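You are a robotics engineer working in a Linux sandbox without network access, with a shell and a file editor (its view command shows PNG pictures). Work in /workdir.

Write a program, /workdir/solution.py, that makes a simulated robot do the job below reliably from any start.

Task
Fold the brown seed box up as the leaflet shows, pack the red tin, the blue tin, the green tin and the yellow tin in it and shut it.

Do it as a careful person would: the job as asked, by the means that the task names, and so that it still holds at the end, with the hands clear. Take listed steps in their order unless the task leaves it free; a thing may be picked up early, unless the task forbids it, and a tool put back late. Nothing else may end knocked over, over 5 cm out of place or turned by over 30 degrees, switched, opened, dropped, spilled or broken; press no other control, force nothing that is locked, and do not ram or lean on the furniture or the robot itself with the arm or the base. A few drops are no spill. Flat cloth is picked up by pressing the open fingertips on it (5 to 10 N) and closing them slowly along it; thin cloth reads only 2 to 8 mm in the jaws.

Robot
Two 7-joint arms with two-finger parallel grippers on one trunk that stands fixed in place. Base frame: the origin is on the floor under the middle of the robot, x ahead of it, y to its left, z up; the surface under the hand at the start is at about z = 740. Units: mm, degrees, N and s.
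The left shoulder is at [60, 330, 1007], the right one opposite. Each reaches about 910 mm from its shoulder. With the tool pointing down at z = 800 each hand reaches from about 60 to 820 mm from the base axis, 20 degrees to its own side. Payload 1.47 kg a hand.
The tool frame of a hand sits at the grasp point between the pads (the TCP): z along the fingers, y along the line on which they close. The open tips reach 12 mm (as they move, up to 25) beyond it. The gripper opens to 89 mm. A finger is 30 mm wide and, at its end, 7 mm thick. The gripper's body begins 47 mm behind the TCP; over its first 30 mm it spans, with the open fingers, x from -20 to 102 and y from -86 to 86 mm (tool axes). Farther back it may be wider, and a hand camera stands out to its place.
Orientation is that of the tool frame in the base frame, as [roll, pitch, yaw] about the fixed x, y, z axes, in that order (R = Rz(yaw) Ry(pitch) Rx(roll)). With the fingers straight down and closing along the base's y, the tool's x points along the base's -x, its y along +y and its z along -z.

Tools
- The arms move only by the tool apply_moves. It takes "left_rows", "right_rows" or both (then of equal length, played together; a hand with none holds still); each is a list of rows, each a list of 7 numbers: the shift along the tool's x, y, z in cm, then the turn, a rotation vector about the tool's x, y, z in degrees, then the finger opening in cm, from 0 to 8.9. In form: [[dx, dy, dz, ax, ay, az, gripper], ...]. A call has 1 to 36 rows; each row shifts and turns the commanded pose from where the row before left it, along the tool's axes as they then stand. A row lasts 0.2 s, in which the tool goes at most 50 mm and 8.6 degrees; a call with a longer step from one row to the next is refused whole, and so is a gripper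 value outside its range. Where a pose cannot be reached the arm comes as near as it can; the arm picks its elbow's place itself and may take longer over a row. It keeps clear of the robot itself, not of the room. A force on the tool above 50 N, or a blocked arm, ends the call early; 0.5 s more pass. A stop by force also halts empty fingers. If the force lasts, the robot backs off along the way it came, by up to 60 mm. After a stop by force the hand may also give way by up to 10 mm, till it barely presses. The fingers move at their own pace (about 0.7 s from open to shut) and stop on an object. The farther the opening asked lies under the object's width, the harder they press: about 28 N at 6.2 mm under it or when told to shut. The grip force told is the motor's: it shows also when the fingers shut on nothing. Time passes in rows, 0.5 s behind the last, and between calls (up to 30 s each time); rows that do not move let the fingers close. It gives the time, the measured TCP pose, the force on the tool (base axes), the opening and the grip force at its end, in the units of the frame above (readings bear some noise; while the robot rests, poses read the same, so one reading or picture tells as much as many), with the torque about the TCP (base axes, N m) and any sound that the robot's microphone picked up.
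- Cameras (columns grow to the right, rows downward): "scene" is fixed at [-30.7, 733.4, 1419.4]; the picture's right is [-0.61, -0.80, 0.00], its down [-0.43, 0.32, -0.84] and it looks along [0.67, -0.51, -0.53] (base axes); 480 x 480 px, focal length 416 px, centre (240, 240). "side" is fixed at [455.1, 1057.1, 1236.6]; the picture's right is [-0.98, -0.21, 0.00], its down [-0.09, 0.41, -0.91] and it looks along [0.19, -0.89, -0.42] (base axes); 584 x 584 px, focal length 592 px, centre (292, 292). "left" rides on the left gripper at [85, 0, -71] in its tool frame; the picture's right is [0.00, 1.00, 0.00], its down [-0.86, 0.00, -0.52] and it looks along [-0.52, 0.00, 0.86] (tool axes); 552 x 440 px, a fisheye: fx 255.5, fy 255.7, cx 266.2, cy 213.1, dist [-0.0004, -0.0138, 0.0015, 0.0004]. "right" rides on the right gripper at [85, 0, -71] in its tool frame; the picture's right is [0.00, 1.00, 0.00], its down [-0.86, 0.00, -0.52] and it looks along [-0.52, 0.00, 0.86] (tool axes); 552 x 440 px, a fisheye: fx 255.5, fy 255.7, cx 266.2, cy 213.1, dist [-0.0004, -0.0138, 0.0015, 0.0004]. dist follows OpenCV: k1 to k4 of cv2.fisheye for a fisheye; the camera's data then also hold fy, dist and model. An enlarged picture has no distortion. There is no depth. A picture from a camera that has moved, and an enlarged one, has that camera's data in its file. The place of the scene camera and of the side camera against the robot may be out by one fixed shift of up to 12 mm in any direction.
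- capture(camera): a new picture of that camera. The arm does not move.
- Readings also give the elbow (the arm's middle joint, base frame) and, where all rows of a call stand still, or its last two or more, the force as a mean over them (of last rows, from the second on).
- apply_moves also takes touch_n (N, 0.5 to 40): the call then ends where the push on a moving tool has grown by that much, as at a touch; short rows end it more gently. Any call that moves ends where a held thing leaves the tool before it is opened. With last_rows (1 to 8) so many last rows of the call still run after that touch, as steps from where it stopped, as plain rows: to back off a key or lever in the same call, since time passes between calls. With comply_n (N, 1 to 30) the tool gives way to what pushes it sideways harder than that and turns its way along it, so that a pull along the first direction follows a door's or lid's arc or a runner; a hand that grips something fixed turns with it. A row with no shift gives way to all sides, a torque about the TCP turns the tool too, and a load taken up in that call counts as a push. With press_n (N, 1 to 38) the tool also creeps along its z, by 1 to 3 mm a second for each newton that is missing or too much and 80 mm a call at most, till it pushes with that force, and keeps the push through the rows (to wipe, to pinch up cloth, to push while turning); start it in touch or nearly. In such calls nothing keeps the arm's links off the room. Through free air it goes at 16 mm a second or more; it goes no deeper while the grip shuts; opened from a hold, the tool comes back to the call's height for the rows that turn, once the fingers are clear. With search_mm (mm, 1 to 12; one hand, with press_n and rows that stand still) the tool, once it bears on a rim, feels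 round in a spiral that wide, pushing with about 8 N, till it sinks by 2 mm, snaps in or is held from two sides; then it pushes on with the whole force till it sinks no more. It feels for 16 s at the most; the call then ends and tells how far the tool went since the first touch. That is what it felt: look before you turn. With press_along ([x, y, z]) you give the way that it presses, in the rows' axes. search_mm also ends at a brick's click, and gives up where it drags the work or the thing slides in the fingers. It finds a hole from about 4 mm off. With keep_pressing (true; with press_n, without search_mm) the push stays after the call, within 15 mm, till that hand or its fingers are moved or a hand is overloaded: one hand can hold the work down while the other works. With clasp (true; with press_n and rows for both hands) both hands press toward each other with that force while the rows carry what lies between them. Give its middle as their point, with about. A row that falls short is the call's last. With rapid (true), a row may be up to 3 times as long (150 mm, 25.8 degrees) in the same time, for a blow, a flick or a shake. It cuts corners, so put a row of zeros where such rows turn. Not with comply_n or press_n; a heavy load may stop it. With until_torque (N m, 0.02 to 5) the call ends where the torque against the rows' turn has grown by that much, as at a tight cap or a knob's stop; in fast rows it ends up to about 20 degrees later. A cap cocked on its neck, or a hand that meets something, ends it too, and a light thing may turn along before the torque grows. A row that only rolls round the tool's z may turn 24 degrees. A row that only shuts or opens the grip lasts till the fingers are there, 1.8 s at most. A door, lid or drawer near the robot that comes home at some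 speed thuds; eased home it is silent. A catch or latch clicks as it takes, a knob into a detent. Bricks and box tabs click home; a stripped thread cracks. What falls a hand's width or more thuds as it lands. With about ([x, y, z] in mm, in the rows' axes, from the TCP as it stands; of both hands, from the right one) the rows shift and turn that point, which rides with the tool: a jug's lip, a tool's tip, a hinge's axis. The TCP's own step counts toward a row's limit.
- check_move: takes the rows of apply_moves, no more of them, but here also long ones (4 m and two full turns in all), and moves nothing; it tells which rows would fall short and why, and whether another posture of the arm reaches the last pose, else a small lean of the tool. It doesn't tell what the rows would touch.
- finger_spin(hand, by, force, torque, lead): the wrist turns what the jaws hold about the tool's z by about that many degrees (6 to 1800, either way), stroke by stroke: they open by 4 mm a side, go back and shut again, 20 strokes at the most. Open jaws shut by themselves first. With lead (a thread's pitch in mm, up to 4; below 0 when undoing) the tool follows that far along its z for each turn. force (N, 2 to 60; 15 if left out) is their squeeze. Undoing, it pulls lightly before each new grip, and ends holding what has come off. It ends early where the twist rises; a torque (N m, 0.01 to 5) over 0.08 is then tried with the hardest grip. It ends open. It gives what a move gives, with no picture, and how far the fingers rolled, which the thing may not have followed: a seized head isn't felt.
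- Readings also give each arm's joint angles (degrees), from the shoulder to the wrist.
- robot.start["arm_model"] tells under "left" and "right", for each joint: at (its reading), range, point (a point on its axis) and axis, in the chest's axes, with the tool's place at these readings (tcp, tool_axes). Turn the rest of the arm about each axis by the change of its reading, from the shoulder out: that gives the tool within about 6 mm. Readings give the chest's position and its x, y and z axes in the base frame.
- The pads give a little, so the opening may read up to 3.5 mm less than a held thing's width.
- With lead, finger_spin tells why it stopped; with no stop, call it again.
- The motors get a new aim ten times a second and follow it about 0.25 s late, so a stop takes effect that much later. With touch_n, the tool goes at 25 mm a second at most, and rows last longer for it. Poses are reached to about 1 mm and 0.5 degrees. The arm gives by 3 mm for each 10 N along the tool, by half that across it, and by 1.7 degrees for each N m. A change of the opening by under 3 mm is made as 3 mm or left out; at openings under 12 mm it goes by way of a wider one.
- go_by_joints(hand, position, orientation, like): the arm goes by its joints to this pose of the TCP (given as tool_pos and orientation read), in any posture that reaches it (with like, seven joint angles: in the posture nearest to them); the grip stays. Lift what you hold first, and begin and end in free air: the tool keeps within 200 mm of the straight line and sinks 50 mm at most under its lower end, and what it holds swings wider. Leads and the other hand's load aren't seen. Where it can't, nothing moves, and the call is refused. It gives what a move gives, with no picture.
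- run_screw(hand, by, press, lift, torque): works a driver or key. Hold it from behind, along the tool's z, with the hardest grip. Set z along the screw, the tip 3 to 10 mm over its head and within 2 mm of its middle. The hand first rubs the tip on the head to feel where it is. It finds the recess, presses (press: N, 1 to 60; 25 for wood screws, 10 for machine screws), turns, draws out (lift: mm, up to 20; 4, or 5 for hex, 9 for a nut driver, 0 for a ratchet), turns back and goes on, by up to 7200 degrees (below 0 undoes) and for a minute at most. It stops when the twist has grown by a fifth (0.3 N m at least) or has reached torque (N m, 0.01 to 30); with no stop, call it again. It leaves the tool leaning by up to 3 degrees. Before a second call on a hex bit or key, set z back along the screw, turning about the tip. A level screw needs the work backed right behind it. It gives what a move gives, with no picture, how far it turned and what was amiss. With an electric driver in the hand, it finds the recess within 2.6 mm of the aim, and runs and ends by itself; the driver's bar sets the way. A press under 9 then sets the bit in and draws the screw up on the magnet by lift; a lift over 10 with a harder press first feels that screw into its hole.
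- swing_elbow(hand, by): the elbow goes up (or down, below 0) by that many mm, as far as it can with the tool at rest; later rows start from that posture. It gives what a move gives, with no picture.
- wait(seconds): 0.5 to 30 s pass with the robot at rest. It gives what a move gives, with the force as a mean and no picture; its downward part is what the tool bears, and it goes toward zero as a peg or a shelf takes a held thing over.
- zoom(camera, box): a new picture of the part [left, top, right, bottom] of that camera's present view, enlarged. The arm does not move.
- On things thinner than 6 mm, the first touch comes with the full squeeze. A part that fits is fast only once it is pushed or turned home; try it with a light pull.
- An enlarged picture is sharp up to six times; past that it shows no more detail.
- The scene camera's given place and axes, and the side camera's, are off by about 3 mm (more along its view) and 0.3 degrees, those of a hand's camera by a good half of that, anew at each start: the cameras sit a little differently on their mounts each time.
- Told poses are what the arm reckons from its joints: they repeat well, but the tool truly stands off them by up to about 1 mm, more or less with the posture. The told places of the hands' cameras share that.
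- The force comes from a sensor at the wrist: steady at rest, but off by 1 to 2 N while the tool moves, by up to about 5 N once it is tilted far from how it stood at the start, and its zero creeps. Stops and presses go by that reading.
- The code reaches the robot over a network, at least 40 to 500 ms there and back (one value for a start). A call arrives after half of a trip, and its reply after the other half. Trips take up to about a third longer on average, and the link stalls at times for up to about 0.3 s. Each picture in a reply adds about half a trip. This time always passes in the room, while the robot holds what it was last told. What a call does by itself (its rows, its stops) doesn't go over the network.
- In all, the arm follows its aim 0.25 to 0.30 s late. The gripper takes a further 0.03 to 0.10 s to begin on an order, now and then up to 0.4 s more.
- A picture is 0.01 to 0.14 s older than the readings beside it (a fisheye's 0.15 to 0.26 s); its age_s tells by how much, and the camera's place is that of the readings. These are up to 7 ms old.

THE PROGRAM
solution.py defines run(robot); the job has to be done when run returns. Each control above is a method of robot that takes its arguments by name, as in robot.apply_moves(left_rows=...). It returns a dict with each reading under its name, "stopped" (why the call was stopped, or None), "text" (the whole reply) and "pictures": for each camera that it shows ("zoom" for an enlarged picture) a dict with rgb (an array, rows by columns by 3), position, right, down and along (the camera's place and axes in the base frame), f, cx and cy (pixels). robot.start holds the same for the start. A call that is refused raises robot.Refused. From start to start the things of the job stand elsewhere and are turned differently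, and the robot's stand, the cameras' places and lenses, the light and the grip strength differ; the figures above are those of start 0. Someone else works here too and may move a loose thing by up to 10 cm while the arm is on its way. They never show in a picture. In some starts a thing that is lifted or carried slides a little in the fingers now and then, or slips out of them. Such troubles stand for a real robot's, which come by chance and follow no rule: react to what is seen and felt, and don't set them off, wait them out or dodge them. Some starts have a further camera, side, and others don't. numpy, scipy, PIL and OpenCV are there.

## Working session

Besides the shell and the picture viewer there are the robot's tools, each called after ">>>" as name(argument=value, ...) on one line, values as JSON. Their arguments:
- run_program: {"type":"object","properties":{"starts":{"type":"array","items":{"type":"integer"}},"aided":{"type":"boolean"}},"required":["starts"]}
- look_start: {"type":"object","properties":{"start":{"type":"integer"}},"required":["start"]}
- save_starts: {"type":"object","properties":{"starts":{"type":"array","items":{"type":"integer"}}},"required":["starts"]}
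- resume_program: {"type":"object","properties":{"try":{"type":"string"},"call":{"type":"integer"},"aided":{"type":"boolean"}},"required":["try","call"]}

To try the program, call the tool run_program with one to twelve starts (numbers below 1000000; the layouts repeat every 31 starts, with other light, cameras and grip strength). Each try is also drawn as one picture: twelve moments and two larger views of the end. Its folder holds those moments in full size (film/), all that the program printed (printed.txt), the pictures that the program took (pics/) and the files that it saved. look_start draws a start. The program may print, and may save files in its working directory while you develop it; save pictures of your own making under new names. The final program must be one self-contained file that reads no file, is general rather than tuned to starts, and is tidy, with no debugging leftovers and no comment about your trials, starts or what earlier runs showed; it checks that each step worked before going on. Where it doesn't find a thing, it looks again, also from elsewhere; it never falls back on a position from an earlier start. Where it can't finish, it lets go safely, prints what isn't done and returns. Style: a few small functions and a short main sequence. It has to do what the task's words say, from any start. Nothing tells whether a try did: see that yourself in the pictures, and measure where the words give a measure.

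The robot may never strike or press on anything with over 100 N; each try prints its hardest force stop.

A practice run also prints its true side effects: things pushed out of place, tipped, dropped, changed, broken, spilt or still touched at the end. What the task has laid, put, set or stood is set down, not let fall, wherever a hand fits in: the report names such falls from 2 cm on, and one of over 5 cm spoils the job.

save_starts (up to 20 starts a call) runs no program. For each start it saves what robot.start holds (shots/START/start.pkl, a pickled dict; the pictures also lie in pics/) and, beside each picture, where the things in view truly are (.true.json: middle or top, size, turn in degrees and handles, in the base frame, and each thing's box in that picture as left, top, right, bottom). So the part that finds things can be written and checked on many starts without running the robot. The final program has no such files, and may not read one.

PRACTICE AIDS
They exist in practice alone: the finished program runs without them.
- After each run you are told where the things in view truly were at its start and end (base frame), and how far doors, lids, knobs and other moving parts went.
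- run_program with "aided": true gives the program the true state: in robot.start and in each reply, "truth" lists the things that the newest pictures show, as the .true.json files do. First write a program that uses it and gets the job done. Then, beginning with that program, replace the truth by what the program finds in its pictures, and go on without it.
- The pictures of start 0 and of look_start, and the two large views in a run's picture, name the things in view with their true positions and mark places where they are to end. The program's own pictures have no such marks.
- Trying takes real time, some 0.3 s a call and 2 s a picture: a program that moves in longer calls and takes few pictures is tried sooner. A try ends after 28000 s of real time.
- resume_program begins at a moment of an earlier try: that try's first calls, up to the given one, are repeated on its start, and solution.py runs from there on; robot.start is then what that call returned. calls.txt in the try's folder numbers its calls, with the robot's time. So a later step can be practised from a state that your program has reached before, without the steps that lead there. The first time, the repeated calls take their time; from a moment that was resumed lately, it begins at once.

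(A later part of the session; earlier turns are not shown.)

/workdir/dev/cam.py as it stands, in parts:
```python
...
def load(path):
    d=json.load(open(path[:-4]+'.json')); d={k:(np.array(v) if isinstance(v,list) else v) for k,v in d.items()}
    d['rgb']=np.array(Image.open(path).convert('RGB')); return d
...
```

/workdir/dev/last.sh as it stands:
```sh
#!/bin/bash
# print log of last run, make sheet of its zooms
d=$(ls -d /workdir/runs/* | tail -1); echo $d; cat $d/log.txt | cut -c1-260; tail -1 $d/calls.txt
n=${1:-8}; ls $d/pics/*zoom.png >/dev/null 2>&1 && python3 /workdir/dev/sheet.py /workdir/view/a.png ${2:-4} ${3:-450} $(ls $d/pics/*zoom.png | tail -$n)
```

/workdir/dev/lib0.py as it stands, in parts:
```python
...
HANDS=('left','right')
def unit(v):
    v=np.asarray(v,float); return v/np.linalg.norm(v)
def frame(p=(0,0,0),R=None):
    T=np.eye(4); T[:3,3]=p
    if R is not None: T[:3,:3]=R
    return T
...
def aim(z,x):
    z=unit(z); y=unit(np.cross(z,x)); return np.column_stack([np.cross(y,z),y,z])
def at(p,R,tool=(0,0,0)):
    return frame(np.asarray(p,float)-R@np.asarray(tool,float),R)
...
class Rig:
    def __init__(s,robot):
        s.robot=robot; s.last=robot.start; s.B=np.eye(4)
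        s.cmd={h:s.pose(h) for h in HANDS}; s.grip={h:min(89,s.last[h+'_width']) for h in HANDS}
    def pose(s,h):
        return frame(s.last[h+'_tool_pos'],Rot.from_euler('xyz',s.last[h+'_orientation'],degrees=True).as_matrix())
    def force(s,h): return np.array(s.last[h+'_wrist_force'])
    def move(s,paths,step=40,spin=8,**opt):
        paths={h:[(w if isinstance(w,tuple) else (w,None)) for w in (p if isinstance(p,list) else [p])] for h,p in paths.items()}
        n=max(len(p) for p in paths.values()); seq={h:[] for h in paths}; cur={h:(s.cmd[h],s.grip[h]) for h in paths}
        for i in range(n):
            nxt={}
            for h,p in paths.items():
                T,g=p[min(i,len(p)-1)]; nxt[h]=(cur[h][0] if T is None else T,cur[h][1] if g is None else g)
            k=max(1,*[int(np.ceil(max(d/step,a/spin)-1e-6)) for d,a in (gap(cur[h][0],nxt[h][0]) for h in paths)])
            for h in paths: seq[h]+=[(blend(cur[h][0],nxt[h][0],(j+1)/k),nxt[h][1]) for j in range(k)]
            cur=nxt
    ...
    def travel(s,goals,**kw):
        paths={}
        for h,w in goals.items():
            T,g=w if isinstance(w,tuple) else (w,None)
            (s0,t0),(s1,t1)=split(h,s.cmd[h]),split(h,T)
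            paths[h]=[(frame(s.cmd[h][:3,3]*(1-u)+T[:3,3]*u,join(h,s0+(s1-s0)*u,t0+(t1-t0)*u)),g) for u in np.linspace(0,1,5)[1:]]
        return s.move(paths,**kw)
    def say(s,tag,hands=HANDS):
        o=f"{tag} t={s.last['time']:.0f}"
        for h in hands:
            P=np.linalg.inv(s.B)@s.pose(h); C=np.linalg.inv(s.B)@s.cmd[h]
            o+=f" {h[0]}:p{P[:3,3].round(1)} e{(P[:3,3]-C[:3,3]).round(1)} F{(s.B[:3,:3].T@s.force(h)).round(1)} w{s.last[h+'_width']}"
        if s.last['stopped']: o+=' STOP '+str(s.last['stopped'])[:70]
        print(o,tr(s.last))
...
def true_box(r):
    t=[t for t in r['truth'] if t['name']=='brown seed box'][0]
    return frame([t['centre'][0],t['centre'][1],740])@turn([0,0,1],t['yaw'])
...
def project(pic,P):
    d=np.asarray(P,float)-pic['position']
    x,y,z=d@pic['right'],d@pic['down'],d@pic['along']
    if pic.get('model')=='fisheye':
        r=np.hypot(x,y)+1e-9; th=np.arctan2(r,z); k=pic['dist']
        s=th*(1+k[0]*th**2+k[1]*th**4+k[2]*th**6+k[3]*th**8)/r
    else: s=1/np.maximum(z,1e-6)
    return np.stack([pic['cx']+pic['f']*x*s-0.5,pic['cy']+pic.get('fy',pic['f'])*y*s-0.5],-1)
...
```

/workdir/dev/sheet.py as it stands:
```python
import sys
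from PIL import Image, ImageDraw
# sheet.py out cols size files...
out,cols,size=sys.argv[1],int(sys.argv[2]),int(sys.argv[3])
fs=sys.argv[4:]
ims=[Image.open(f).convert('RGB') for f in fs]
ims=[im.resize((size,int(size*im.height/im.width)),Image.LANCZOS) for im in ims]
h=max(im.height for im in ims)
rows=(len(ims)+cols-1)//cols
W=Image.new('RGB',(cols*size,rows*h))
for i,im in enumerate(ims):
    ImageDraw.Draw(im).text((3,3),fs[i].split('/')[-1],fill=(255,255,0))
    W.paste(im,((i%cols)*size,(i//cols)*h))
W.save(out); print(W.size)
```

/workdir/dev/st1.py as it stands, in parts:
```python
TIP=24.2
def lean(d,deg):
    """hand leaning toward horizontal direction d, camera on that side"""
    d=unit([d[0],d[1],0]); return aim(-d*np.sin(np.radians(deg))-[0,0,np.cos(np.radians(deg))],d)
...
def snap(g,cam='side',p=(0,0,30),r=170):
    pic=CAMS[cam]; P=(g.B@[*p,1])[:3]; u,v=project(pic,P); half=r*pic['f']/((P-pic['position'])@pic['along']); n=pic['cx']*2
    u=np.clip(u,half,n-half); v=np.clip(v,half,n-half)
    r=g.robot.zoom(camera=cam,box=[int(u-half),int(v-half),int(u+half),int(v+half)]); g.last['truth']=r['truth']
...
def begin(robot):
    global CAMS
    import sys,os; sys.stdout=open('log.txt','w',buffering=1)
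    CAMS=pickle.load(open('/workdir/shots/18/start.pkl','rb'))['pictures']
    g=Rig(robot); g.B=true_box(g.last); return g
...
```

```bash
cd /workdir; dev/last.sh 4 4 400
```

```text
/workdir/runs/021_start18
up t=161 r:p[  -0.3 -111.7   96.1] e[-0.3 -0.2 -0.2] F[-0.7 -1.2 -0.4] w35.7 box[386, 182, 741],-91,0 IW=3 WT=4 LBE=90 FW=87 LS=64 RBE=85 LFE=95 RFE=88 RS=62
a100 t=163 r:p[  -0.  -101.3  101.3] e[-0.  -0.7 -0.5] F[-0.6 -1.5 -0.3] w35.7 box[386, 182, 741],-91,0 IW=4 WT=5 LBE=90 FW=93 LS=64 RBE=85 LFE=96 RFE=96 RS=62
a80 t=164 r:p[ -0.3 -89.4 101. ] e[-0.3 -1.  -0.8] F[ 0.3 -2.1 -0.3] w35.4 box[386, 182, 741],-91,0 IW=6 WT=7 LBE=90 FW=98 LS=64 RBE=85 LFE=110 RFE=107 RS=62
a60 t=166 r:p[ -0.5 -77.5  98.1] e[-0.5 -0.5  0.3] F[ 0.  -2.4  1.1] w35.7 box[386, 182, 741],-91,0 IW=9 WT=11 LBE=90 FW=102 LS=63 RBE=85 LFE=123 RFE=119 RS=61
a40 t=167 r:p[ -0.7 -67.6  91.4] e[-0.7  0.1  0.9] F[ 0.7 -1.4  2.8] w35.7 box[386, 182, 741],-91,0 IW=12 WT=14 LBE=90 FW=108 LS=62 RBE=85 LFE=146 RFE=141 RS=60
a20 t=169 r:p[ -1.  -60.5  83.8] e[-1.   1.1  3.3] F[-0.3 -0.6  5.4] w36.4 box[386, 182, 741],-91,0 IW=12 WT=21 LBE=90 FW=110 LS=61 RBE=85 LFE=151 RFE=146 RS=59
a0 t=170 r:p[ -1.6 -57.2  72.9] e[-1.6  2.3  3.6] F[-0.   0.3  6.4] w37.1 box[386, 182, 741],-91,0 IW=12 WT=30 FW=112 LBE=90 LS=59 LFE=151 RBE=85 RFE=147 RS=57
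z35 t=172 r:p[ -1.4 -56.3  64.8] e[-1.4  3.2  5.5] F[-1.   1.5  7.4] w38.1 box[386, 182, 741],-91,0 WT=38 IW=11 FW=112 LBE=90 LFE=150 LS=57 RFE=148 RBE=85 RS=56
z25 t=173 r:p[ -1.  -54.9  54.7] e[-1.   4.6  5.4] F[-0.7  2.8  7.4] w38.8 box[386, 182, 741],-91,0 WT=49 IW=10 FW=112 LBE=90 LFE=148 RFE=147 LS=57 RBE=85 RS=56
z15 t=175 r:p[ -1.8 -58.9  44.3] e[-1.8  0.6  5. ] F[ 0.2 -1.9 11.1] w38.4 box[386, 182, 741],-91,0 WT=42 IW=6 FW=112 LBE=90 LFE=149 RFE=147 LS=56 RBE=85 RS=55
w30 t=178 r:p[ -2.2 -61.2  44.1] e[-2.2  1.8  9.2] F[ 2.5 -2.7 17.1] w34.7 box[386, 182, 741],-91,0 WT=45 FW=109 IW=9 LBE=90 LFE=140 RFE=140 LS=56 RBE=85 RS=55
w24 t=179 r:p[ -2.2 -63.2  44.6] e[-2.2  2.8  9.6] F[ 2.7 -1.6 17. ] w34.0 box[386, 182, 741],-91,0 WT=49 FW=105 IW=10 LBE=90 LFE=138 RFE=138 LS=56 RBE=85 RS=55
w18 t=181 r:p[ -2.2 -66.1  44.9] e[-2.2  2.9  9.8] F[ 2.2 -1.3 16.8] w32.6 box[386, 182, 741],-91,0 WT=55 IW=11 FW=100 LBE=90 LFE=135 RFE=134 LS=56 RBE=85 RS=55
w12 t=182 r:p[ -2.3 -67.3  45. ] e[-2.3  4.7 10.1] F[ 2.5  1.6 15.5] w32.6 box[386, 182, 741],-91,0 WT=56 IW=10 FW=98 LBE=90 LFE=134 RFE=133 LS=56 RBE=85 RS=55
w8 t=183 r:p[ -2.4 -67.9  44.6] e[-2.4  6.1  9.8] F[ 1.5  3.1 15.7] w32.6 box[386, 182, 741],-91,0 WT=59 FW=97 IW=9 LBE=90 LFE=134 RFE=133 LS=56 RBE=85 RS=55
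110 183.6 s zoom
(1600, 400)
```

View /workdir/view/a.png

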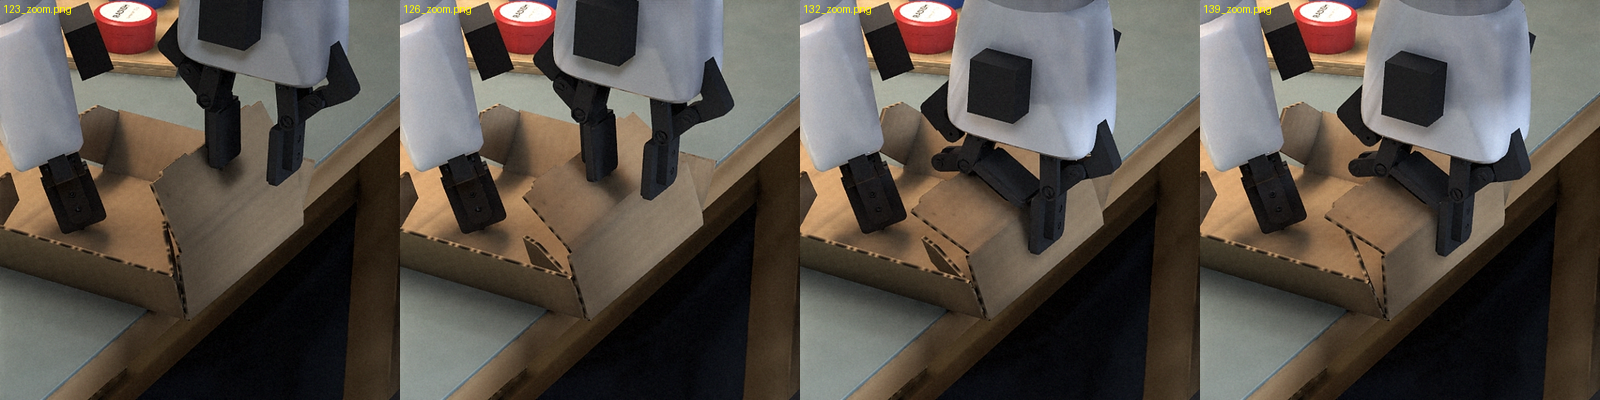

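```bash
cd /workdir
cat > dev/e1.py <<'E'
def run(robot):
    g=begin(robot); h='left'; sx=-1
    B=g.B; R=lean([sx,0],25); pt=[-15,0,TIP]
    def P(th,back=0,y=-10):
        a=np.radians(th); u=np.array([sx*np.cos(a),0,np.sin(a)]); n=np.array([sx*np.sin(a),0,-np.cos(a)])
        p=np.array([sx*81.5,y,1.5])+n*(1.5+back)+(u*40.7+10*R[:,2] if th<65 else u*34)
        return B@at(p,R,pt)
    def free(top):
        g.move({h:[P(t) for t in np.arange(top,65,-10)]+[P(66,10)]}); g.say('free',[h])
    g.move({h:P(66,10)})
    g.move({h:[P(t) for t in range(70,141,10)]}); g.say('140',[h])
    for i in range(2): g.last=robot.wait(seconds=30); g.say('wait',[h])
    free(140); g.last=robot.wait(seconds=20); g.say('wait',[h])
    g.move({h:[P(t) for t in range(70,141,10)]})
    for t in range(150,215,10):
        g.move({h:[P(t)]+[None]*2}); g.say(str(t),[h])
        if np.linalg.norm(g.force(h))>25: break
    snap(g,p=(-60,0,10),r=130)
    free(t); g.last=robot.wait(seconds=20); g.say('wait',[h]); snap(g,p=(-60,0,10),r=130)
E
cat dev/lib0.py dev/st1.py dev/e1.py > solution.py
```

```text
(no output)
```

>>> resume_program(try="017_start18", call=21, aided=true)

```text
start 18: the program ran to its end; ended at 165 s after 14 calls; force stops 0; side effects: swap box is still touched; picture: runs/022_start18/film.png
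truly, at the start (base frame, mm): brown seed box middle [543.0, 171.0, 741.0], turned -94.0 degrees; tin middle [543.0, -95.0, 758.0], turned -81.0 degrees; brown seed box inside top [545.0, 171.0, 743.0], turned -94.0 degrees; tin middle [573.0, -174.0, 758.0], turned -72.0 degrees; tin middle [622.0, -66.0, 758.0], turned -63.0 degrees; tin middle [651.0, -144.0, 758.0], turned -54.0 degrees; tin board middle [597.0, -120.0, 745.0], turned -69.0 degrees; brown seed box wall top middle [420.0, 180.0, 741.0], turned to -0.0 degrees (shut 90.0, open 0.0); brown seed box front wall middle [445.0, 179.0, 741.0], turned to -0.0 degrees (shut 90.0, open 0.0); brown seed box inner wall middle [396.0, 182.0, 741.0], turned to 0.0 degrees (shut 90.0, open 0.0); brown seed box left front ear middle [451.0, 281.0, 741.0], turned to -0.0 degrees (shut 90.0, open 0.0); brown seed box right front ear middle [435.0, 76.0, 741.0], turned to -0.0 degrees (shut 90.0, open 0.0); brown seed box left side middle [551.0, 274.0, 741.0], turned to 0.0 degrees (shut 90.0, open 0.0); brown seed box right side middle [535.0, 68.0, 741.0], turned to 0.0 degrees (shut 90.0, open 0.0); brown seed box back wall middle [641.0, 163.0, 741.0], turned to -0.0 degrees (shut 90.0, open 0.0); brown seed box left back ear middle [648.0, 266.0, 741.0], turned to 0.0 degrees (shut 90.0, open 0.0)
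truly, at the end (base frame, mm): brown seed box middle [379.0, 182.0, 741.0], turned -89.0 degrees; tin middle [543.0, -95.0, 758.0], turned -81.0 degrees; brown seed box inside top [381.0, 182.0, 743.0], turned -89.0 degrees; tin middle [573.0, -174.0, 758.0], turned -72.0 degrees; tin middle [622.0, -66.0, 758.0], turned -63.0 degrees; tin middle [651.0, -144.0, 758.0], turned -54.0 degrees; brown seed box left side middle [378.0, 263.0, 763.0], turned to 90.3 degrees (shut 90.0, open 0.0); brown seed box right side middle [380.0, 79.0, 742.0], turned to 0.0 degrees (shut 90.0, open 0.0); brown seed box left front ear middle [282.0, 277.0, 763.0], turned to -31.7 degrees (shut 90.0, open 0.0); brown seed box back wall middle [477.0, 183.0, 741.0], turned to 0.0 degrees (shut 90.0, open 0.0); brown seed box left back ear middle [472.0, 277.0, 763.0], turned to -31.8 degrees (shut 90.0, open 0.0); brown seed box front wall middle [281.0, 181.0, 741.0], turned to -0.1 degrees (shut 90.0, open 0.0); brown seed box right back ear middle [477.0, 80.0, 742.0], turned to 0.0 degrees (shut 90.0, open 0.0); brown seed box wall top middle [256.0, 181.0, 741.0], turned to -0.0 degrees (shut 90.0, open 0.0); brown seed box right front ear middle [280.0, 78.0, 742.0], turned to 0.0 degrees (shut 90.0, open 0.0); brown seed box inner wall middle [231.0, 181.0, 741.0], turned to -0.0 degrees (shut 90.0, open 0.0)
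truly, parts that move: brown seed box wall top turns from 90 (shut) to 0 (open) degrees: -0 at the start, -0 to -0 on the way, -0 at the end; brown seed box front wall turns from 90 (shut) to 0 (open) degrees: -0 at the start, -0.1 to -0 on the way, -0.1 at the end; brown seed box inner wall turns from 90 (shut) to 0 (open) degrees: 0 at the start, 0 to 0 on the way, -0 at the end; brown seed box left front ear turns from 90 (shut) to 0 (open) degrees: -0 at the start, -64.3 to -0 on the way, -31.7 at the end; brown seed box right front ear turns from 90 (shut) to 0 (open) degrees: -0 at the start, -0 to -0 on the way, 0 at the end; brown seed box left side turns from 90 (shut) to 0 (open) degrees: 0 at the start, 0 to 156.3 on the way, 90.3 at the end; brown seed box right side turns from 90 (shut) to 0 (open) degrees: 0 at the start, 0 to 0 on the way, 0 at the end; brown seed box back wall turns from 90 (shut) to 0 (open) degrees: -0 at the start, -0 to -0 on the way, 0 at the end
```

```bash
cd /workdir; dev/last.sh 2 2 480
```

```text
/workdir/runs/022_start18
140 t=48 l:p[-81.3  -9.6  41.7] e[-1.1  0.4  1.6] F[-5.4 -2.9  5.2] w0.0 box[376, 181, 741],-90,0 LS=137 LFE=-3 LBE=-3
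wait t=79 l:p[-80.8  -8.8  41.6] e[-0.6  1.2  1.5] F[-3.2  0.5  2.5] w0.0 box[377, 181, 741],-90,0 LS=137 LFE=-6 LBE=-6
wait t=110 l:p[-80.7  -8.8  41.7] e[-0.5  1.2  1.6] F[-3.2  0.5  2.7] w0.0 box[378, 181, 741],-89,0 LS=137 LFE=-6 LBE=-6
free t=112 l:p[-129.6  -10.3   44. ] e[ 0.1 -0.3  0.5] F[-0.  -0.4 -0.1] w0.0 box[378, 181, 741],-89,0 LS=82 LFE=-1 LBE=-1
wait t=133 l:p[-129.4  -10.2   43.9] e[ 0.3 -0.2  0.4] F[ 0.2 -0.2  0. ] w0.0 box[378, 182, 741],-89,0 LS=82 LFE=-1 LBE=-1
150 t=137 l:p[-78.2  -9.6  38.6] e[-1.6  0.4  3.2] F[-6.6 -3.8 10.1] w0.0 box[378, 181, 741],-89,0 LS=144 LFE=-20 LBE=-20
160 t=139 l:p[-75.2  -9.3  34.4] e[-1.3  0.7  4.3] F[-5.9 -4.8 14.2] w0.0 box[378, 181, 741],-89,0 LS=152 LFE=-45 LBE=-45
170 t=140 l:p[-74.   -9.1  32.5] e[-1.9  0.9  8. ] F[ -8.  -12.8  35.2] w0.0 box[378, 181, 741],-89,0 LS=156 LFE=-64 LBE=-64
free t=144 l:p[-129.7  -10.3   43.8] e[-0.  -0.3  0.3] F[-0.1 -0.1 -0.2] w0.0 box[379, 181, 741],-89,0 LS=90 LFE=-32 LBE=-32
wait t=165 l:p[-129.5  -10.1   43.8] e[ 0.2 -0.1  0.3] F[-0.  -0.1 -0.3] w0.0 box[379, 182, 741],-89,0 LS=90 LFE=-32 LBE=-32
35 165.0 s zoom
(960, 480)
```

```bash
cd /workdir
python3 - <<'E'
s=open('dev/lib0.py').read()
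s=s.replace("s.B=np.eye(4)\n","s.B=np.eye(4); s.held=set()\n")
s=s.replace("        paths={h:[(w if","        paths={**{h:[None] for h in s.held},**paths}\n        paths={h:[(w if")
open('dev/lib0.py','w').write(s)
E
cat > dev/st1.py <<'E'
TIP=24.2
def tipz(w): return np.interp(w,[0,10,20,30,45,60,75,89],[24.2,24.9,25.1,24.9,23.3,21,17,12.1])
def lean(d,deg):
    """hand leaning toward horizontal direction d, camera on that side"""
    d=unit([d[0],d[1],0]); return aim(-d*np.sin(np.radians(deg))-[0,0,np.cos(np.radians(deg))],d)
def tilt(tx,ty,x):
    """hand leaning tx deg toward +x, ty deg toward +y; camera toward x"""
    return aim([-np.tan(np.radians(tx)),-np.tan(np.radians(ty)),-1],[x[0],x[1],0])
def hold(g,h,p,R,pt=(15,0,TIP),f=20,w=0):
    B=g.B
    g.travel({h:(B@at([p[0],p[1],70],R,pt),w)})
    g.move({h:[B@at([p[0],p[1],12],R,pt),None,None]},step=25); F0=g.force(h)
    g.move({h:[B@at([p[0],p[1],-1],R,pt),None,None]},step=4)
    for want in (0.6*f,f,f):
        d=np.clip((g.force(h)-F0-[0,0,want])*[.3,.3,.55],-6,6)
        g.move({h:[frame(d)@g.cmd[h],None,None]},step=3); g.say('hold',[h])
    g.held.add(h); g.B=true_box(g.last)
def up(g,h,d=70): g.held.discard(h); g.move({h:frame([0,0,d])@g.cmd[h]},step=25); g.say('up',[h]); g.cmd[h]=g.pose(h)
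def wait(g,t): g.last=g.robot.wait(seconds=t)
def snap(g,cam='side',p=(0,0,30),r=170):
    pic=CAMS[cam]; P=(g.B@[*p,1])[:3]; u,v=project(pic,P); half=r*pic['f']/((P-pic['position'])@pic['along']); n=pic['cx']*2
    u=np.clip(u,half,n-half); v=np.clip(v,half,n-half)
    r=g.robot.zoom(camera=cam,box=[int(u-half),int(v-half),int(u+half),int(v+half)]); g.last['truth']=r['truth']
def side(g,h,sx,top=150):
    B=g.B; R=lean([sx,0],25); pt=[-15,0,TIP]
    def P(th,back=0,y=-58):
        a=np.radians(th); u=np.array([sx*np.cos(a),0,np.sin(a)]); n=np.array([sx*np.sin(a),0,-np.cos(a)])
        p=np.array([sx*81.5,y,1.5])+n*(1.5+back)+(u*40.7+10*R[:,2] if th<65 else u*32)
        return B@at(p,R,pt)
    out=B@frame([sx*14,0,0])@np.linalg.inv(B)@P(0)
    g.travel({h:(frame([0,0,80])@out,0)})
    g.move({h:out},step=25)
    g.move({h:[P(t) for t in np.arange(0,85,7)]+[P(60,3),P(60,3,-10)]+[P(t,0,-10) for t in np.arange(70,top+1,8)]},step=20); g.say('side')
    wait(g,20); g.say('side')
    g.move({h:[P(t,0,-10) for t in np.arange(135,70,-15)]+[P(75,10,-10)]}); g.say('free',[h])
def ear(g,h,sx,sy,top):
    B=g.B; R=tilt(sx*15,15 if sy<0 else 0,[sx,0]); r=36 if sy<0 else 33
    def P(ph,back=0,z=18):
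        a=np.radians(ph); u=np.array([-sx*np.sin(a),sy*np.cos(a),0]); n=np.array([sx*np.cos(a),sy*np.sin(a),0])
        off=np.interp(ph,[70,110],[16,-18])
        hx=np.interp(ph,[60,130],[80,85])
        return B@at(np.array([sx*(hx+off),sy*(73.2+8),z])+u*r+n*(1.5+back),R,[0,0,TIP])
    g.travel({h:P(0,24,65)})
    g.move({h:P(0,24)},step=25)
    g.move({h:[P(t) for t in range(0,top+1,10)]+[None]*2},step=15); g.say('ear',[h])
    g.move({h:[P(top-20),P(top-40),P(top-40,0,65)]},step=15); g.say('free',[h])
def front(g,h,top=100):
    B=g.B; R=lean([1,0],45)
    def P(th,x=62,back=0):
        a=np.radians(th); u=np.array([0,-np.cos(a),np.sin(a)]); n=np.array([0,-np.sin(a),-np.cos(a)])
        return B@at(np.array([x,-76.5-10,1.5-20])+u*np.interp(th,[0,60],[22,42])+n*(1.5+back),R,[-15,0,TIP])
    g.travel({h:(frame([0,0,100])@P(0,95),0)})
    g.move({h:[P(0,95,5),P(0,62,5)]},step=20)
    g.move({h:[P(t) for t in range(0,top+1,10)]},step=8); g.say('fw',[h])
    g.move({h:[P(t) for t in range(top,39,-10)]+[P(40,110,5),frame([0,0,110])@P(40,110,5)]},step=15); g.say('free',[h])
def roll(g,h):
    B=g.B
    def P(y,z,w=0,lam=25): return (B@at([0,y-76.5,z],tilt(0,-lam,[1,0]),[0,-w/2,tipz(w)]),w)
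    g.travel({h:P(-90,110,0,5)})
    g.move({h:[P(-90,58,0,5),P(-50,62,0,12),P(-20,72,0,20)]},step=12); g.say('up',[h])
    for a in range(100,-1,-20):
        c,s=np.cos(np.radians(a)),np.sin(np.radians(a))
        g.move({h:P(3+35*c,47+31*s)},step=6); g.say(f'a{a}',[h])
    snap(g,p=(0,-40,30),r=130)
    g.move({h:[P(37,46,w) for w in range(12,49,4)]}); g.say('open',[h])
    snap(g,p=(0,-40,30),r=130)
    for f in range(15,91,15):
        c,s=np.cos(np.radians(f)),np.sin(np.radians(f)); lam=25*(1-f/90); y=7+30*c+1.5*s
        g.move({h:[P(y,44.5-30*s+1.5*c,(y+1.5)/np.cos(np.radians(lam)),lam)]*2},step=5); g.say(f'f{f}',[h])
        if f==45: snap(g,p=(0,-40,30),r=130)
    g.move({h:[(None,3)]*3}); g.say('squeeze',[h]); snap(g,p=(0,-40,30),r=130)
    g.move({h:[(None,35)]*3}); g.say('open',[h]); snap(g,p=(0,-40,30),r=130)
def begin(robot):
    global CAMS
    import sys,os; sys.stdout=open('log.txt','w',buffering=1)
    CAMS=pickle.load(open('/workdir/shots/18/start.pkl','rb'))['pictures']
    g=Rig(robot); g.B=true_box(g.last)
    g.held={h for h in HANDS if g.force(h)[2]>10}
    return g
E
cat > dev/e1.py <<'E'
def run(robot):
    g=begin(robot)
    hold(g,'right',[25,0],lean([1,0],20))
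    side(g,'left',-1)
    ear(g,'left',-1,-1,150)
    ear(g,'left',-1,1,160)
    g.travel({'left':g.B@at([-60,40,80],lean([-.6,.8],22),[0,0,TIP])})
    up(g,'right',50); g.travel({'right':g.B@at([135,-58,70],lean([1,0],25),[0,0,TIP])})
    hold(g,'left',[-20,25],lean([-.6,.8],25))
    side(g,'right',1)
    ear(g,'right',1,-1,150)
    ear(g,'right',1,1,160); snap(g)
    up(g,'right',30)
    front(g,'right')
    roll(g,'right')
E
cat dev/lib0.py dev/st1.py dev/e1.py > solution.py
```

```text
(no output)
```

>>> resume_program(try="017_start18", call=12, aided=true)

```text
start 18: the program crashed; ended at 194 s after 60 calls; force stops 0; side effects: swap box is still touched; swap box front is still touched; swap box inner is still touched; picture: runs/023_start18/film.png
truly, at the start (base frame, mm): brown seed box middle [543.0, 171.0, 741.0], turned -94.0 degrees; tin middle [543.0, -95.0, 758.0], turned -81.0 degrees; brown seed box inside top [545.0, 171.0, 743.0], turned -94.0 degrees; tin middle [573.0, -174.0, 758.0], turned -72.0 degrees; tin middle [622.0, -66.0, 758.0], turned -63.0 degrees; tin middle [651.0, -144.0, 758.0], turned -54.0 degrees; tin board middle [597.0, -120.0, 745.0], turned -69.0 degrees; brown seed box wall top middle [420.0, 180.0, 741.0], turned to -0.0 degrees (shut 90.0, open 0.0); brown seed box front wall middle [445.0, 179.0, 741.0], turned to -0.0 degrees (shut 90.0, open 0.0); brown seed box inner wall middle [396.0, 182.0, 741.0], turned to 0.0 degrees (shut 90.0, open 0.0); brown seed box left front ear middle [451.0, 281.0, 741.0], turned to -0.0 degrees (shut 90.0, open 0.0); brown seed box right front ear middle [435.0, 76.0, 741.0], turned to -0.0 degrees (shut 90.0, open 0.0); brown seed box left side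 middle [551.0, 274.0, 741.0], turned to 0.0 degrees (shut 90.0, open 0.0); brown seed box right side middle [535.0, 68.0, 741.0], turned to 0.0 degrees (shut 90.0, open 0.0); brown seed box back wall middle [641.0, 163.0, 741.0], turned to -0.0 degrees (shut 90.0, open 0.0); brown seed box left back ear middle [648.0, 266.0, 741.0], turned to 0.0 degrees (shut 90.0, open 0.0)
truly, at the end (base frame, mm): brown seed box middle [379.0, 183.0, 741.0], turned -91.0 degrees; tin middle [543.0, -95.0, 758.0], turned -81.0 degrees; brown seed box inside top [380.0, 183.0, 743.0], turned -91.0 degrees; tin middle [573.0, -174.0, 758.0], turned -72.0 degrees; tin middle [622.0, -66.0, 758.0], turned -63.0 degrees; tin middle [651.0, -144.0, 758.0], turned -54.0 degrees; brown seed box wall top middle [311.0, 184.0, 786.0], turned to 53.6 degrees (shut 90.0, open 0.0); brown seed box inner wall middle [335.0, 183.0, 789.0], turned to 24.1 degrees (shut 90.0, open 0.0); brown seed box front wall middle [305.0, 184.0, 763.0], turned to 97.3 degrees (shut 90.0, open 0.0); brown seed box left side middle [380.0, 269.0, 763.0], turned to 77.6 degrees (shut 90.0, open 0.0); brown seed box left back ear middle [456.0, 243.0, 768.0], turned to 83.9 degrees (shut 90.0, open 0.0); brown seed box right front ear middle [323.0, 116.0, 767.0], turned to 133.8 degrees (shut 90.0, open 0.0); brown seed box left front ear middle [325.0, 250.0, 767.0], turned to 132.2 degrees (shut 90.0, open 0.0); brown seed box back wall middle [477.0, 181.0, 741.0], turned to -0.0 degrees (shut 90.0, open 0.0); brown seed box right back ear middle [453.0, 118.0, 768.0], turned to 83.7 degrees (shut 90.0, open 0.0); brown seed box right side middle [377.0, 96.0, 763.0], turned to 77.1 degrees (shut 90.0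, open 0.0)
truly, parts that move: brown seed box wall top turns from 90 (shut) to 0 (open) degrees: -0 at the start, -0 to 57 on the way, 53.6 at the end; brown seed box front wall turns from 90 (shut) to 0 (open) degrees: -0 at the start, -0.5 to 98.3 on the way, 97.3 at the end; brown seed box inner wall turns from 90 (shut) to 0 (open) degrees: 0 at the start, 0 to 24.1 on the way, 24.1 at the end; brown seed box left front ear turns from 90 (shut) to 0 (open) degrees: -0 at the start, -14.1 to 150.9 on the way, 132.2 at the end; brown seed box right front ear turns from 90 (shut) to 0 (open) degrees: -0 at the start, -13.9 to 148.5 on the way, 133.8 at the end; brown seed box left side turns from 90 (shut) to 0 (open) degrees: 0 at the start, 0 to 141 on the way, 77.6 at the end; brown seed box right side turns from 90 (shut) to 0 (open) degrees: 0 at the start, 0 to 140.9 on the way, 77.1 at the end; brown seed box back wall turns from 90 (shut) to 0 (open) degrees: -0 at the start, -0 to -0 on the way, -0 at the end
Traceback (most recent call last):
  File "solution.py", line 197, in run
    roll(g,'right')
    ~~~~^^^^^^^^^^^
  File "solution.py", line 172, in roll
    g.move({h:[P(y,44.5-30*s+1.5*c,(y+1.5)/np.cos(np.radians(lam)),lam)]*2},step=5); g.say(f'f{f}',[h])
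    ~~~~~~^^^^^^^^^^^^^^^^^^^^^^^^^^^^^^^^^^^^^^^^^^^^^^^^^^^^^^^^^^^^^^^^^^^^^^^^^
  File "solution.py", line 70, in move
    if d>15 or a>6: print(s.last['text']); raise RuntimeError(f'short {h} {d} {a}')
                                           ^^^^^^^^^^^^^^^^^^^^^^^^^^^^^^^^^^^^^^^^
RuntimeError: short right 20.073125357833135 2.1783177671888567
```

```bash
cd /workdir; dev/last.sh 6 3 400
```

```text
/workdir/runs/023_start18
hold t=33 r:p[18.4  0.  30.6] e[-1.4  0.5  6.4] F[ 1.5 -2.6 10.3] w0.0 box[374, 181, 741],-90,0
hold t=34 r:p[18.4  0.1 30.5] e[-1.8  1.5 11.5] F[ 3.4 -4.2 18.4] w0.0 box[374, 181, 741],-90,0
hold t=36 r:p[18.5  0.  30.5] e[-2.7  2.7 12.2] F[ 0.2 -1.5 18.5] w0.0 box[374, 181, 741],-90,0
side t=46 l:p[-80.8  -8.8  38.5] e[-2.4  1.2  4.1] F[-4.9 -3.6 10.9] w0.0 r:p[20.   0.3 30.5] e[-2.2  3.  12.2] F[ 0.9 -1.  18.3] w0.0 box[375, 180, 741],-90,0 LS=139 LFE=-8 LBE=-8
side t=66 l:p[-80.2  -8.2  37.9] e[-1.8  1.8  3.5] F[-2.5 -1.3  7.9] w0.0 r:p[20.6  1.1 30.5] e[-1.6  3.8 12.2] F[ 2.6 -1.1 18.9] w0.0 box[375, 180, 741],-90,0 LS=141 LFE=-14 LBE=-14
free t=69 l:p[-126.2  -10.2   45.2] e[-1.5 -0.2  0.2] F[ 0.1 -0.3 -0.1] w0.0 box[375, 180, 741],-90,0 LS=84 LFE=-1 LBE=-1
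ear t=76 l:p[-54.7 -45.2  41.1] e[-0.9 -0.5  0.5] F[ 0.2 -0.7  0.1] w0.0 box[378, 179, 741],-91,0 LFE=151 LS=77 LBE=-1
free t=78 l:p[-38.  -64.3  87.4] e[-0.7 -0.1 -0.2] F[ 0.1 -0.4 -0.2] w0.0 box[378, 179, 741],-92,0 LFE=79 LS=77 LBE=-1
ear t=87 l:p[-61.5  50.5  41.3] e[-0.9 -0.2 -0.1] F[ 0.9 -0.4  0.1] w0.0 box[376, 180, 741],-90,0 LBE=160 LS=76 LFE=79
free t=89 l:p[-44.6  66.   87.9] e[-1.4  0.  -0.5] F[ 0.1 -0.5 -0.1] w0.0 box[376, 180, 741],-90,0 LBE=84 LS=75 LFE=79
up t=93 r:p[23.  -2.8 68.3] e[ 0.8 -0.1  0. ] F[-0.1  0.1 -0.3] w0.0 box[375, 179, 742],-90,0 LBE=84 LS=75 LFE=79
hold t=101 l:p[-19.4  23.4  30.8] e[-1.2  2.3  3.7] F[-0.4 -0.9  9.8] w0.0 box[375, 179, 741],-90,0 LBE=84 LS=75 LFE=79
hold t=103 l:p[-19.4  23.5  30.6] e[-1.   2.6  9. ] F[-1.6 -5.9 24.3] w0.0 box[375, 179, 741],-90,0 LBE=84 LS=75 LFE=79
hold t=104 l:p[-19.4  23.5  30.7] e[-0.6  4.3  6.6] F[-0.1 -1.6 17.1] w0.0 box[375, 179, 741],-90,0 LBE=84 LS=75 LFE=79
side t=114 l:p[-22.1  22.6  30.7] e[-1.3  4.4  6.6] F[-1.3 -0.7 16.5] w0.0 r:p[80.  -9.  39.2] e[1.6 1.  4.8] F[ 7.4 -4.1  8.4] w0.0 box[375, 180, 741],-91,0 RS=139 LBE=84 LS=75 RFE=-7 RBE=-7 LFE=79
side t=135 l:p[-23.   23.3  30.9] e[-2.2  5.1  6.8] F[-2.6  0.1 16.3] w0.0 r:p[78.2 -8.7 38.2] e[-0.2  1.3  3.8] F[ 4.7 -1.2  6. ] w0.0 box[375, 181, 741],-91,0 RS=141 LBE=84 LS=75 RFE=-14 RBE=-14 LFE=79
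free t=137 r:p[124.3 -10.3  45.7] e[-0.4 -0.3  0.7] F[-0.2  0.1 -0.4] w0.0 box[375, 181, 741],-91,0 RS=84 LBE=84 LS=75 RFE=-1 LFE=79 RBE=-1
ear t=145 r:p[ 52.6 -44.8  41.1] e[-1.2 -0.1  0.5] F[-0.6 -0.4 -0.3] w0.0 box[382, 181, 741],-88,0 RFE=148 RS=78 LS=75 LBE=84 LFE=79 RBE=-1
free t=147 r:p[ 36.8 -64.2  88. ] e[-0.5  0.   0.4] F[-0.3  0.2 -0.6] w0.0 box[382, 181, 741],-88,0 RFE=78 LS=75 LBE=84 LFE=79 RS=78 RBE=-1
ear t=156 r:p[59.8 50.9 41.3] e[-0.8  0.2 -0.1] F[-0.4  0.6 -0.1] w0.0 box[378, 181, 741],-90,0 RBE=160 RS=75 LS=75 LBE=84 LFE=79 RFE=78
free t=158 r:p[43.3 65.8 88.1] e[ 0.1 -0.2 -0.3] F[-0.1  0.  -0.1] w0.0 box[378, 181, 741],-90,0 RBE=84 LS=75 LBE=84 RS=75 LFE=79 RFE=78
up t=160 r:p[ 42.9  65.6 118.2] e[-0.3 -0.4 -0.2] F[-0.3  0.2 -0.1] w0.0 box[378, 181, 741],-90,0 LS=75 LBE=84 RBE=84 LFE=79 RS=75 RFE=78
fw t=168 r:p[ 91.4 -85.7  29.6] e[ 1.7 -5.  -0. ] F[ 6.5 -8.9  2.9] w0.0 box[379, 183, 741],-91,0 RFE=89 LS=75 LBE=84 RS=75 FW=84 RBE=84 LFE=88
free t=173 r:p[ 137.6 -116.6  115.9] e[-0.1  1.1  0.2] F[ 0.2  0.3 -0.2] w0.0 box[379, 183, 741],-91,0 LS=75 LBE=84 RBE=84 LFE=79 RS=75 FW=42 RFE=78
up t=179 r:p[  -2.6 -105.1  101.1] e[-2.6 -0.3  6.4] F[ 2.8 -3.7 12.4] w0.0 box[379, 183, 741],-91,0 IW=12 WT=13 LS=75 LBE=84 FW=67 RFE=82 RBE=84 LFE=82 RS=75
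a100 t=180 r:p[ -2.2 -89.7 101.6] e[-2.2  0.1  2.1] F[-0.1 -1.6  4.7] w0.0 box[379, 182, 741],-91,0 IW=8 WT=9 LS=75 LBE=84 FW=83 RFE=87 LFE=87 RBE=84 RS=75
a80 t=182 r:p[ -1.3 -78.  100. ] e[-1.3 -0.4  0.5] F[-1.1 -2.3  3.1] w0.0 box[379, 182, 741],-91,0 IW=8 WT=9 LS=75 LBE=84 FW=92 RFE=94 LFE=94 RBE=84 RS=75
a60 t=183 r:p[  0.2 -67.1  96.1] e[ 0.2 -0.9  0.3] F[-0.9 -3.6  3.7] w0.0 box[379, 182, 741],-91,0 IW=12 WT=14 LS=75 LBE=84 FW=96 RFE=113 LFE=114 RBE=84 RS=75
a40 t=184 r:p[  0.5 -57.3  89.3] e[ 0.5 -0.4  0.4] F[ 1.3 -2.9  4.8] w0.0 box[379, 182, 741],-91,0 IW=13 WT=29 FW=97 LS=74 LBE=84 RFE=121 LFE=120 RBE=84 RS=74
a20 t=186 r:p[  0.5 -50.6  80.6] e[0.5 0.2 1.1] F[ 0.7 -2.5  5.4] w0.0 box[379, 182, 741],-91,0 IW=13 WT=48 FW=98 LS=72 LBE=84 RFE=124 LFE=121 RBE=84 RS=74
a0 t=187 r:p[  0.4 -48.4  77.3] e[0.4 0.3 8.4] F[ 6.5 -6.  18.6] w0.0 box[379, 182, 741],-91,0 IW=14 WT=52 FW=98 LS=74 LBE=84 RFE=129 LFE=126 RBE=84 RS=73
open t=190 r:p[ -0.2 -67.7  63.2] e[-0.2  3.2  6.6] F[ 2.4 -1.7 13.9] w49.3 box[379, 182, 741],-91,0 WT=57 IW=13 FW=98 LS=76 LBE=84 RFE=130 LFE=129 RBE=84 RS=75
f15 t=192 r:p[ -0.4 -63.4  65.7] e[-0.4  4.1 12.5] F[ 6.8 -2.6 23.8] w42.5 box[379, 182, 741],-91,0 WT=57 IW=16 FW=98 LS=76 LBE=84 RFE=132 LFE=130 RBE=84 RS=76
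time: 193.8
left_tool_pos: [399.0, 202.3, 770.9]
left_orientation: [179.9, 24.4, 37.1]
left_wrist_force: [1.7, 3.4, 15.1]
left_torque: [0.15, -0.11, -0.02]
left_width: 0.0
left_gripper_force: 22.1
left_joint angles: [43.2, 15.8, -31.6, 135.8, 33.7, 53.1, 22.6]
left_elbow: [168.2, 266.0, 1277.0]
right_tool_pos: [314.9, 179.8, 807.4]
right_orientation: [-161.5, 0.4, -91.1]
right_wrist_force: [-1.3, -9.9, 33.9]
right_torque: [-0.38, -0.83, -0.26]
right_width: 37.1
right_gripper_force: 8.4
right_joint angles: [106.7, 35.2, -41.9, 111.6, 9.0, 34.9, 155.7]
right_elbow: [36.1, -128.0, 1224.1]
left joints allow a turn about the tool's z of: [200.0, -170.0]
right joints allow a turn about the tool's z of: [40.0, -360.0]
chest position: [-0.2, -0.3, 1007.0]
chest axes: [[1.0, 0.0, 0.0006], [0.0, 1.0, 0.0004], [-0.0006, -0.0004, 1.0]]
72 193.8 s apply_moves
(1200, 800)
```

View /workdir/view/a.png

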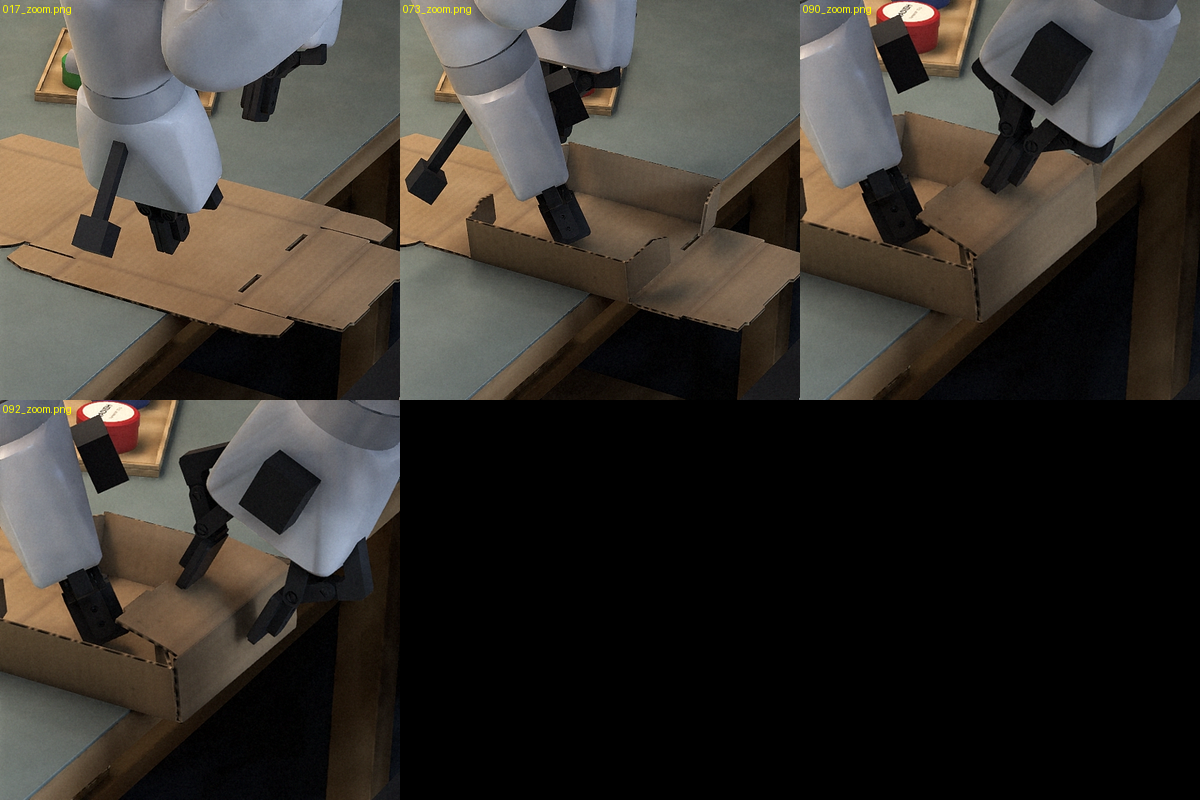

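```bash
cd /workdir
grep -n "" runs/023*/calls.txt | sed -n '44,52p' | cut -c1-40
python3 - <<'E'
s=open('dev/st1.py').read()
s=s.replace("""    g.move({h:[P(t) for t in range(0,top+1,10)]+[None]*2},step=15); g.say('ear',[h])
""","""    if sy<0:
        for t in range(0,top+1,20): g.move({h:[P(t),P(t+10)]},step=15); g.say(f'ear{t+10}')
    else: g.move({h:[P(t) for t in range(0,top+1,10)]+[None]*2},step=15); g.say('ear',[h])
""")
a=s.index("    g.travel({h:P(-90,110,0,5)})"); b=s.index("    for f in range(15,91,15)")
s=s[:a]+"""    def E(th): return P(-89*np.cos(np.radians(th))-9,1.5+89*np.sin(np.radians(th))-9,0,np.interp(th,[35,80],[8,20]))
    g.travel({h:P(-95,110,0,5)})
    g.move({h:[P(-95,42,0,5)]+[E(t) for t in range(30,86,5)]},step=15); g.say('up',[h])
    g.move({h:[P(3+35*np.cos(np.radians(a)),47+31*np.sin(np.radians(a))) for a in range(100,19,-10)]},step=6); g.say('over',[h])
    snap(g,p=(0,-40,30),r=130)
    for y,z in [(32,56),(29,54),(28,50),(28,46),(28,42)]:
        g.move({h:P(y,z)},step=3); g.say(f'back{y},{z}',[h])
    snap(g,p=(0,-40,30),r=130)
    g.move({h:[P(30,40,w) for w in range(12,45,4)]}); g.say('open',[h])
    snap(g,p=(0,-40,30),r=130)
"""+s[b:].replace("y=7+30*c+1.5*s","y=7+27*c+1.5*s").replace("P(y,44.5-30*s","P(y-3*c,44.5-30*s")
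s=s.replace("range(top,39,-10)]+[P(40,110,5),frame([0,0,110])@P(40,110,5)]","range(top,39,-10)]+[P(40,110,5),frame([0,0,110])@P(40,110,5)]").replace("def front(g,h,top=100)","def front(g,h,top=90)")
open('dev/st1.py','w').write(s)
E
cat > dev/e1.py <<'E'
def run(robot):
    g=begin(robot)
    ear(g,'right',1,-1,150)
    ear(g,'right',1,1,160)
    up(g,'right',30); g.B=true_box(g.last)
    front(g,'right'); g.B=true_box(g.last)
    roll(g,'right')
E
cat dev/lib0.py dev/st1.py dev/e1.py > solution.py
```

```text
44:44 135.2 s wait
45:45 137.2 s apply_moves
46:46 139.0 s apply_moves
47:47 140.3 s apply_moves
48:48 145.0 s apply_moves
49:49 147.1 s apply_moves
50:50 149.5 s apply_moves
51:51 150.8 s apply_moves
52:52 155.7 s apply_moves
```

>>> resume_program(try="023_start18", call=45, aided=true)

```text
start 18: the program crashed; ended at 202 s after 34 calls; force stops 0; side effects: swap box is still touched; swap box front is still touched; swap box inner is still touched; picture: runs/024_start18/film.png
truly, at the start (base frame, mm): brown seed box middle [543.0, 171.0, 741.0], turned -94.0 degrees; tin middle [543.0, -95.0, 758.0], turned -81.0 degrees; brown seed box inside top [545.0, 171.0, 743.0], turned -94.0 degrees; tin middle [573.0, -174.0, 758.0], turned -72.0 degrees; tin middle [622.0, -66.0, 758.0], turned -63.0 degrees; tin middle [651.0, -144.0, 758.0], turned -54.0 degrees; tin board middle [597.0, -120.0, 745.0], turned -69.0 degrees; brown seed box wall top middle [420.0, 180.0, 741.0], turned to -0.0 degrees (shut 90.0, open 0.0); brown seed box front wall middle [445.0, 179.0, 741.0], turned to -0.0 degrees (shut 90.0, open 0.0); brown seed box inner wall middle [396.0, 182.0, 741.0], turned to 0.0 degrees (shut 90.0, open 0.0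); brown seed box left front ear middle [451.0, 281.0, 741.0], turned to -0.0 degrees (shut 90.0, open 0.0); brown seed box right front ear middle [435.0, 76.0, 741.0], turned to -0.0 degrees (shut 90.0, open 0.0); brown seed box left side middle [551.0, 274.0, 741.0], turned to 0.0 degrees (shut 90.0, open 0.0); brown seed box right side middle [535.0, 68.0, 741.0], turned to 0.0 degrees (shut 90.0, open 0.0); brown seed box back wall middle [641.0, 163.0, 741.0], turned to -0.0 degrees (shut 90.0, open 0.0); brown seed box left back ear middle [648.0, 266.0, 741.0], turned to 0.0 degrees (shut 90.0, open 0.0)
truly, at the end (base frame, mm): brown seed box middle [379.0, 181.0, 741.0], turned -90.0 degrees; tin middle [543.0, -95.0, 758.0], turned -81.0 degrees; brown seed box inside top [380.0, 181.0, 743.0], turned -90.0 degrees; tin middle [573.0, -174.0, 758.0], turned -72.0 degrees; tin middle [622.0, -66.0, 758.0], turned -63.0 degrees; tin middle [651.0, -144.0, 758.0], turned -54.0 degrees; brown seed box wall top middle [310.0, 182.0, 785.0], turned to 64.1 degrees (shut 90.0, open 0.0); brown seed box inner wall middle [334.0, 181.0, 789.0], turned to 13.1 degrees (shut 90.0, open 0.0); brown seed box front wall middle [304.0, 182.0, 763.0], turned to 96.4 degrees (shut 90.0, open 0.0); brown seed box left side middle [379.0, 267.0, 763.0], turned to 78.6 degrees (shut 90.0, open 0.0); brown seed box left back ear middle [455.0, 243.0, 767.0], turned to 83.9 degrees (shut 90.0, open 0.0); brown seed box left front ear middle [325.0, 248.0, 766.0], turned to 134.3 degrees (shut 90.0, open 0.0); brown seed box right front ear middle [324.0, 115.0, 766.0], turned to 134.7 degrees (shut 90.0, open 0.0); brown seed box back wall middle [477.0, 181.0, 742.0], turned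 to 0.0 degrees (shut 90.0, open 0.0); brown seed box right back ear middle [455.0, 119.0, 767.0], turned to 82.8 degrees (shut 90.0, open 0.0); brown seed box right side middle [378.0, 95.0, 763.0], turned to 78.5 degrees (shut 90.0, open 0.0)
truly, parts that move: brown seed box wall top turns from 90 (shut) to 0 (open) degrees: -0 at the start, -0 to 64.1 on the way, 64.1 at the end; brown seed box front wall turns from 90 (shut) to 0 (open) degrees: -0 at the start, -0.5 to 99.2 on the way, 96.4 at the end; brown seed box inner wall turns from 90 (shut) to 0 (open) degrees: 0 at the start, 0 to 13.1 on the way, 13.1 at the end; brown seed box left front ear turns from 90 (shut) to 0 (open) degrees: -0 at the start, -14.1 to 150.9 on the way, 134.3 at the end; brown seed box right front ear turns from 90 (shut) to 0 (open) degrees: -0 at the start, -13.9 to 149.2 on the way, 134.7 at the end; brown seed box left side turns from 90 (shut) to 0 (open) degrees: 0 at the start, 0 to 141 on the way, 78.6 at the end; brown seed box right side turns from 90 (shut) to 0 (open) degrees: 0 at the start, 0 to 140.9 on the way, 78.5 at the end; brown seed box back wall turns from 90 (shut) to 0 (open) degrees: -0 at the start, -0 to -0 on the way, 0 at the end
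Traceback (most recent call last):
  File "solution.py", line 193, in run
    roll(g,'right')
    ~~~~^^^^^^^^^^^
  File "solution.py", line 176, in roll
    g.move({h:[P(y-3*c,44.5-30*s+1.5*c,(y+1.5)/np.cos(np.radians(lam)),lam)]*2},step=5); g.say(f'f{f}',[h])
    ~~~~~~^^^^^^^^^^^^^^^^^^^^^^^^^^^^^^^^^^^^^^^^^^^^^^^^^^^^^^^^^^^^^^^^^^^^^^^^^^^^^
  File "solution.py", line 70, in move
    if d>15 or a>6: print(s.last['text']); raise RuntimeError(f'short {h} {d} {a}')
                                           ^^^^^^^^^^^^^^^^^^^^^^^^^^^^^^^^^^^^^^^^
RuntimeError: short right 18.78763044617406 1.9343339619391977
```

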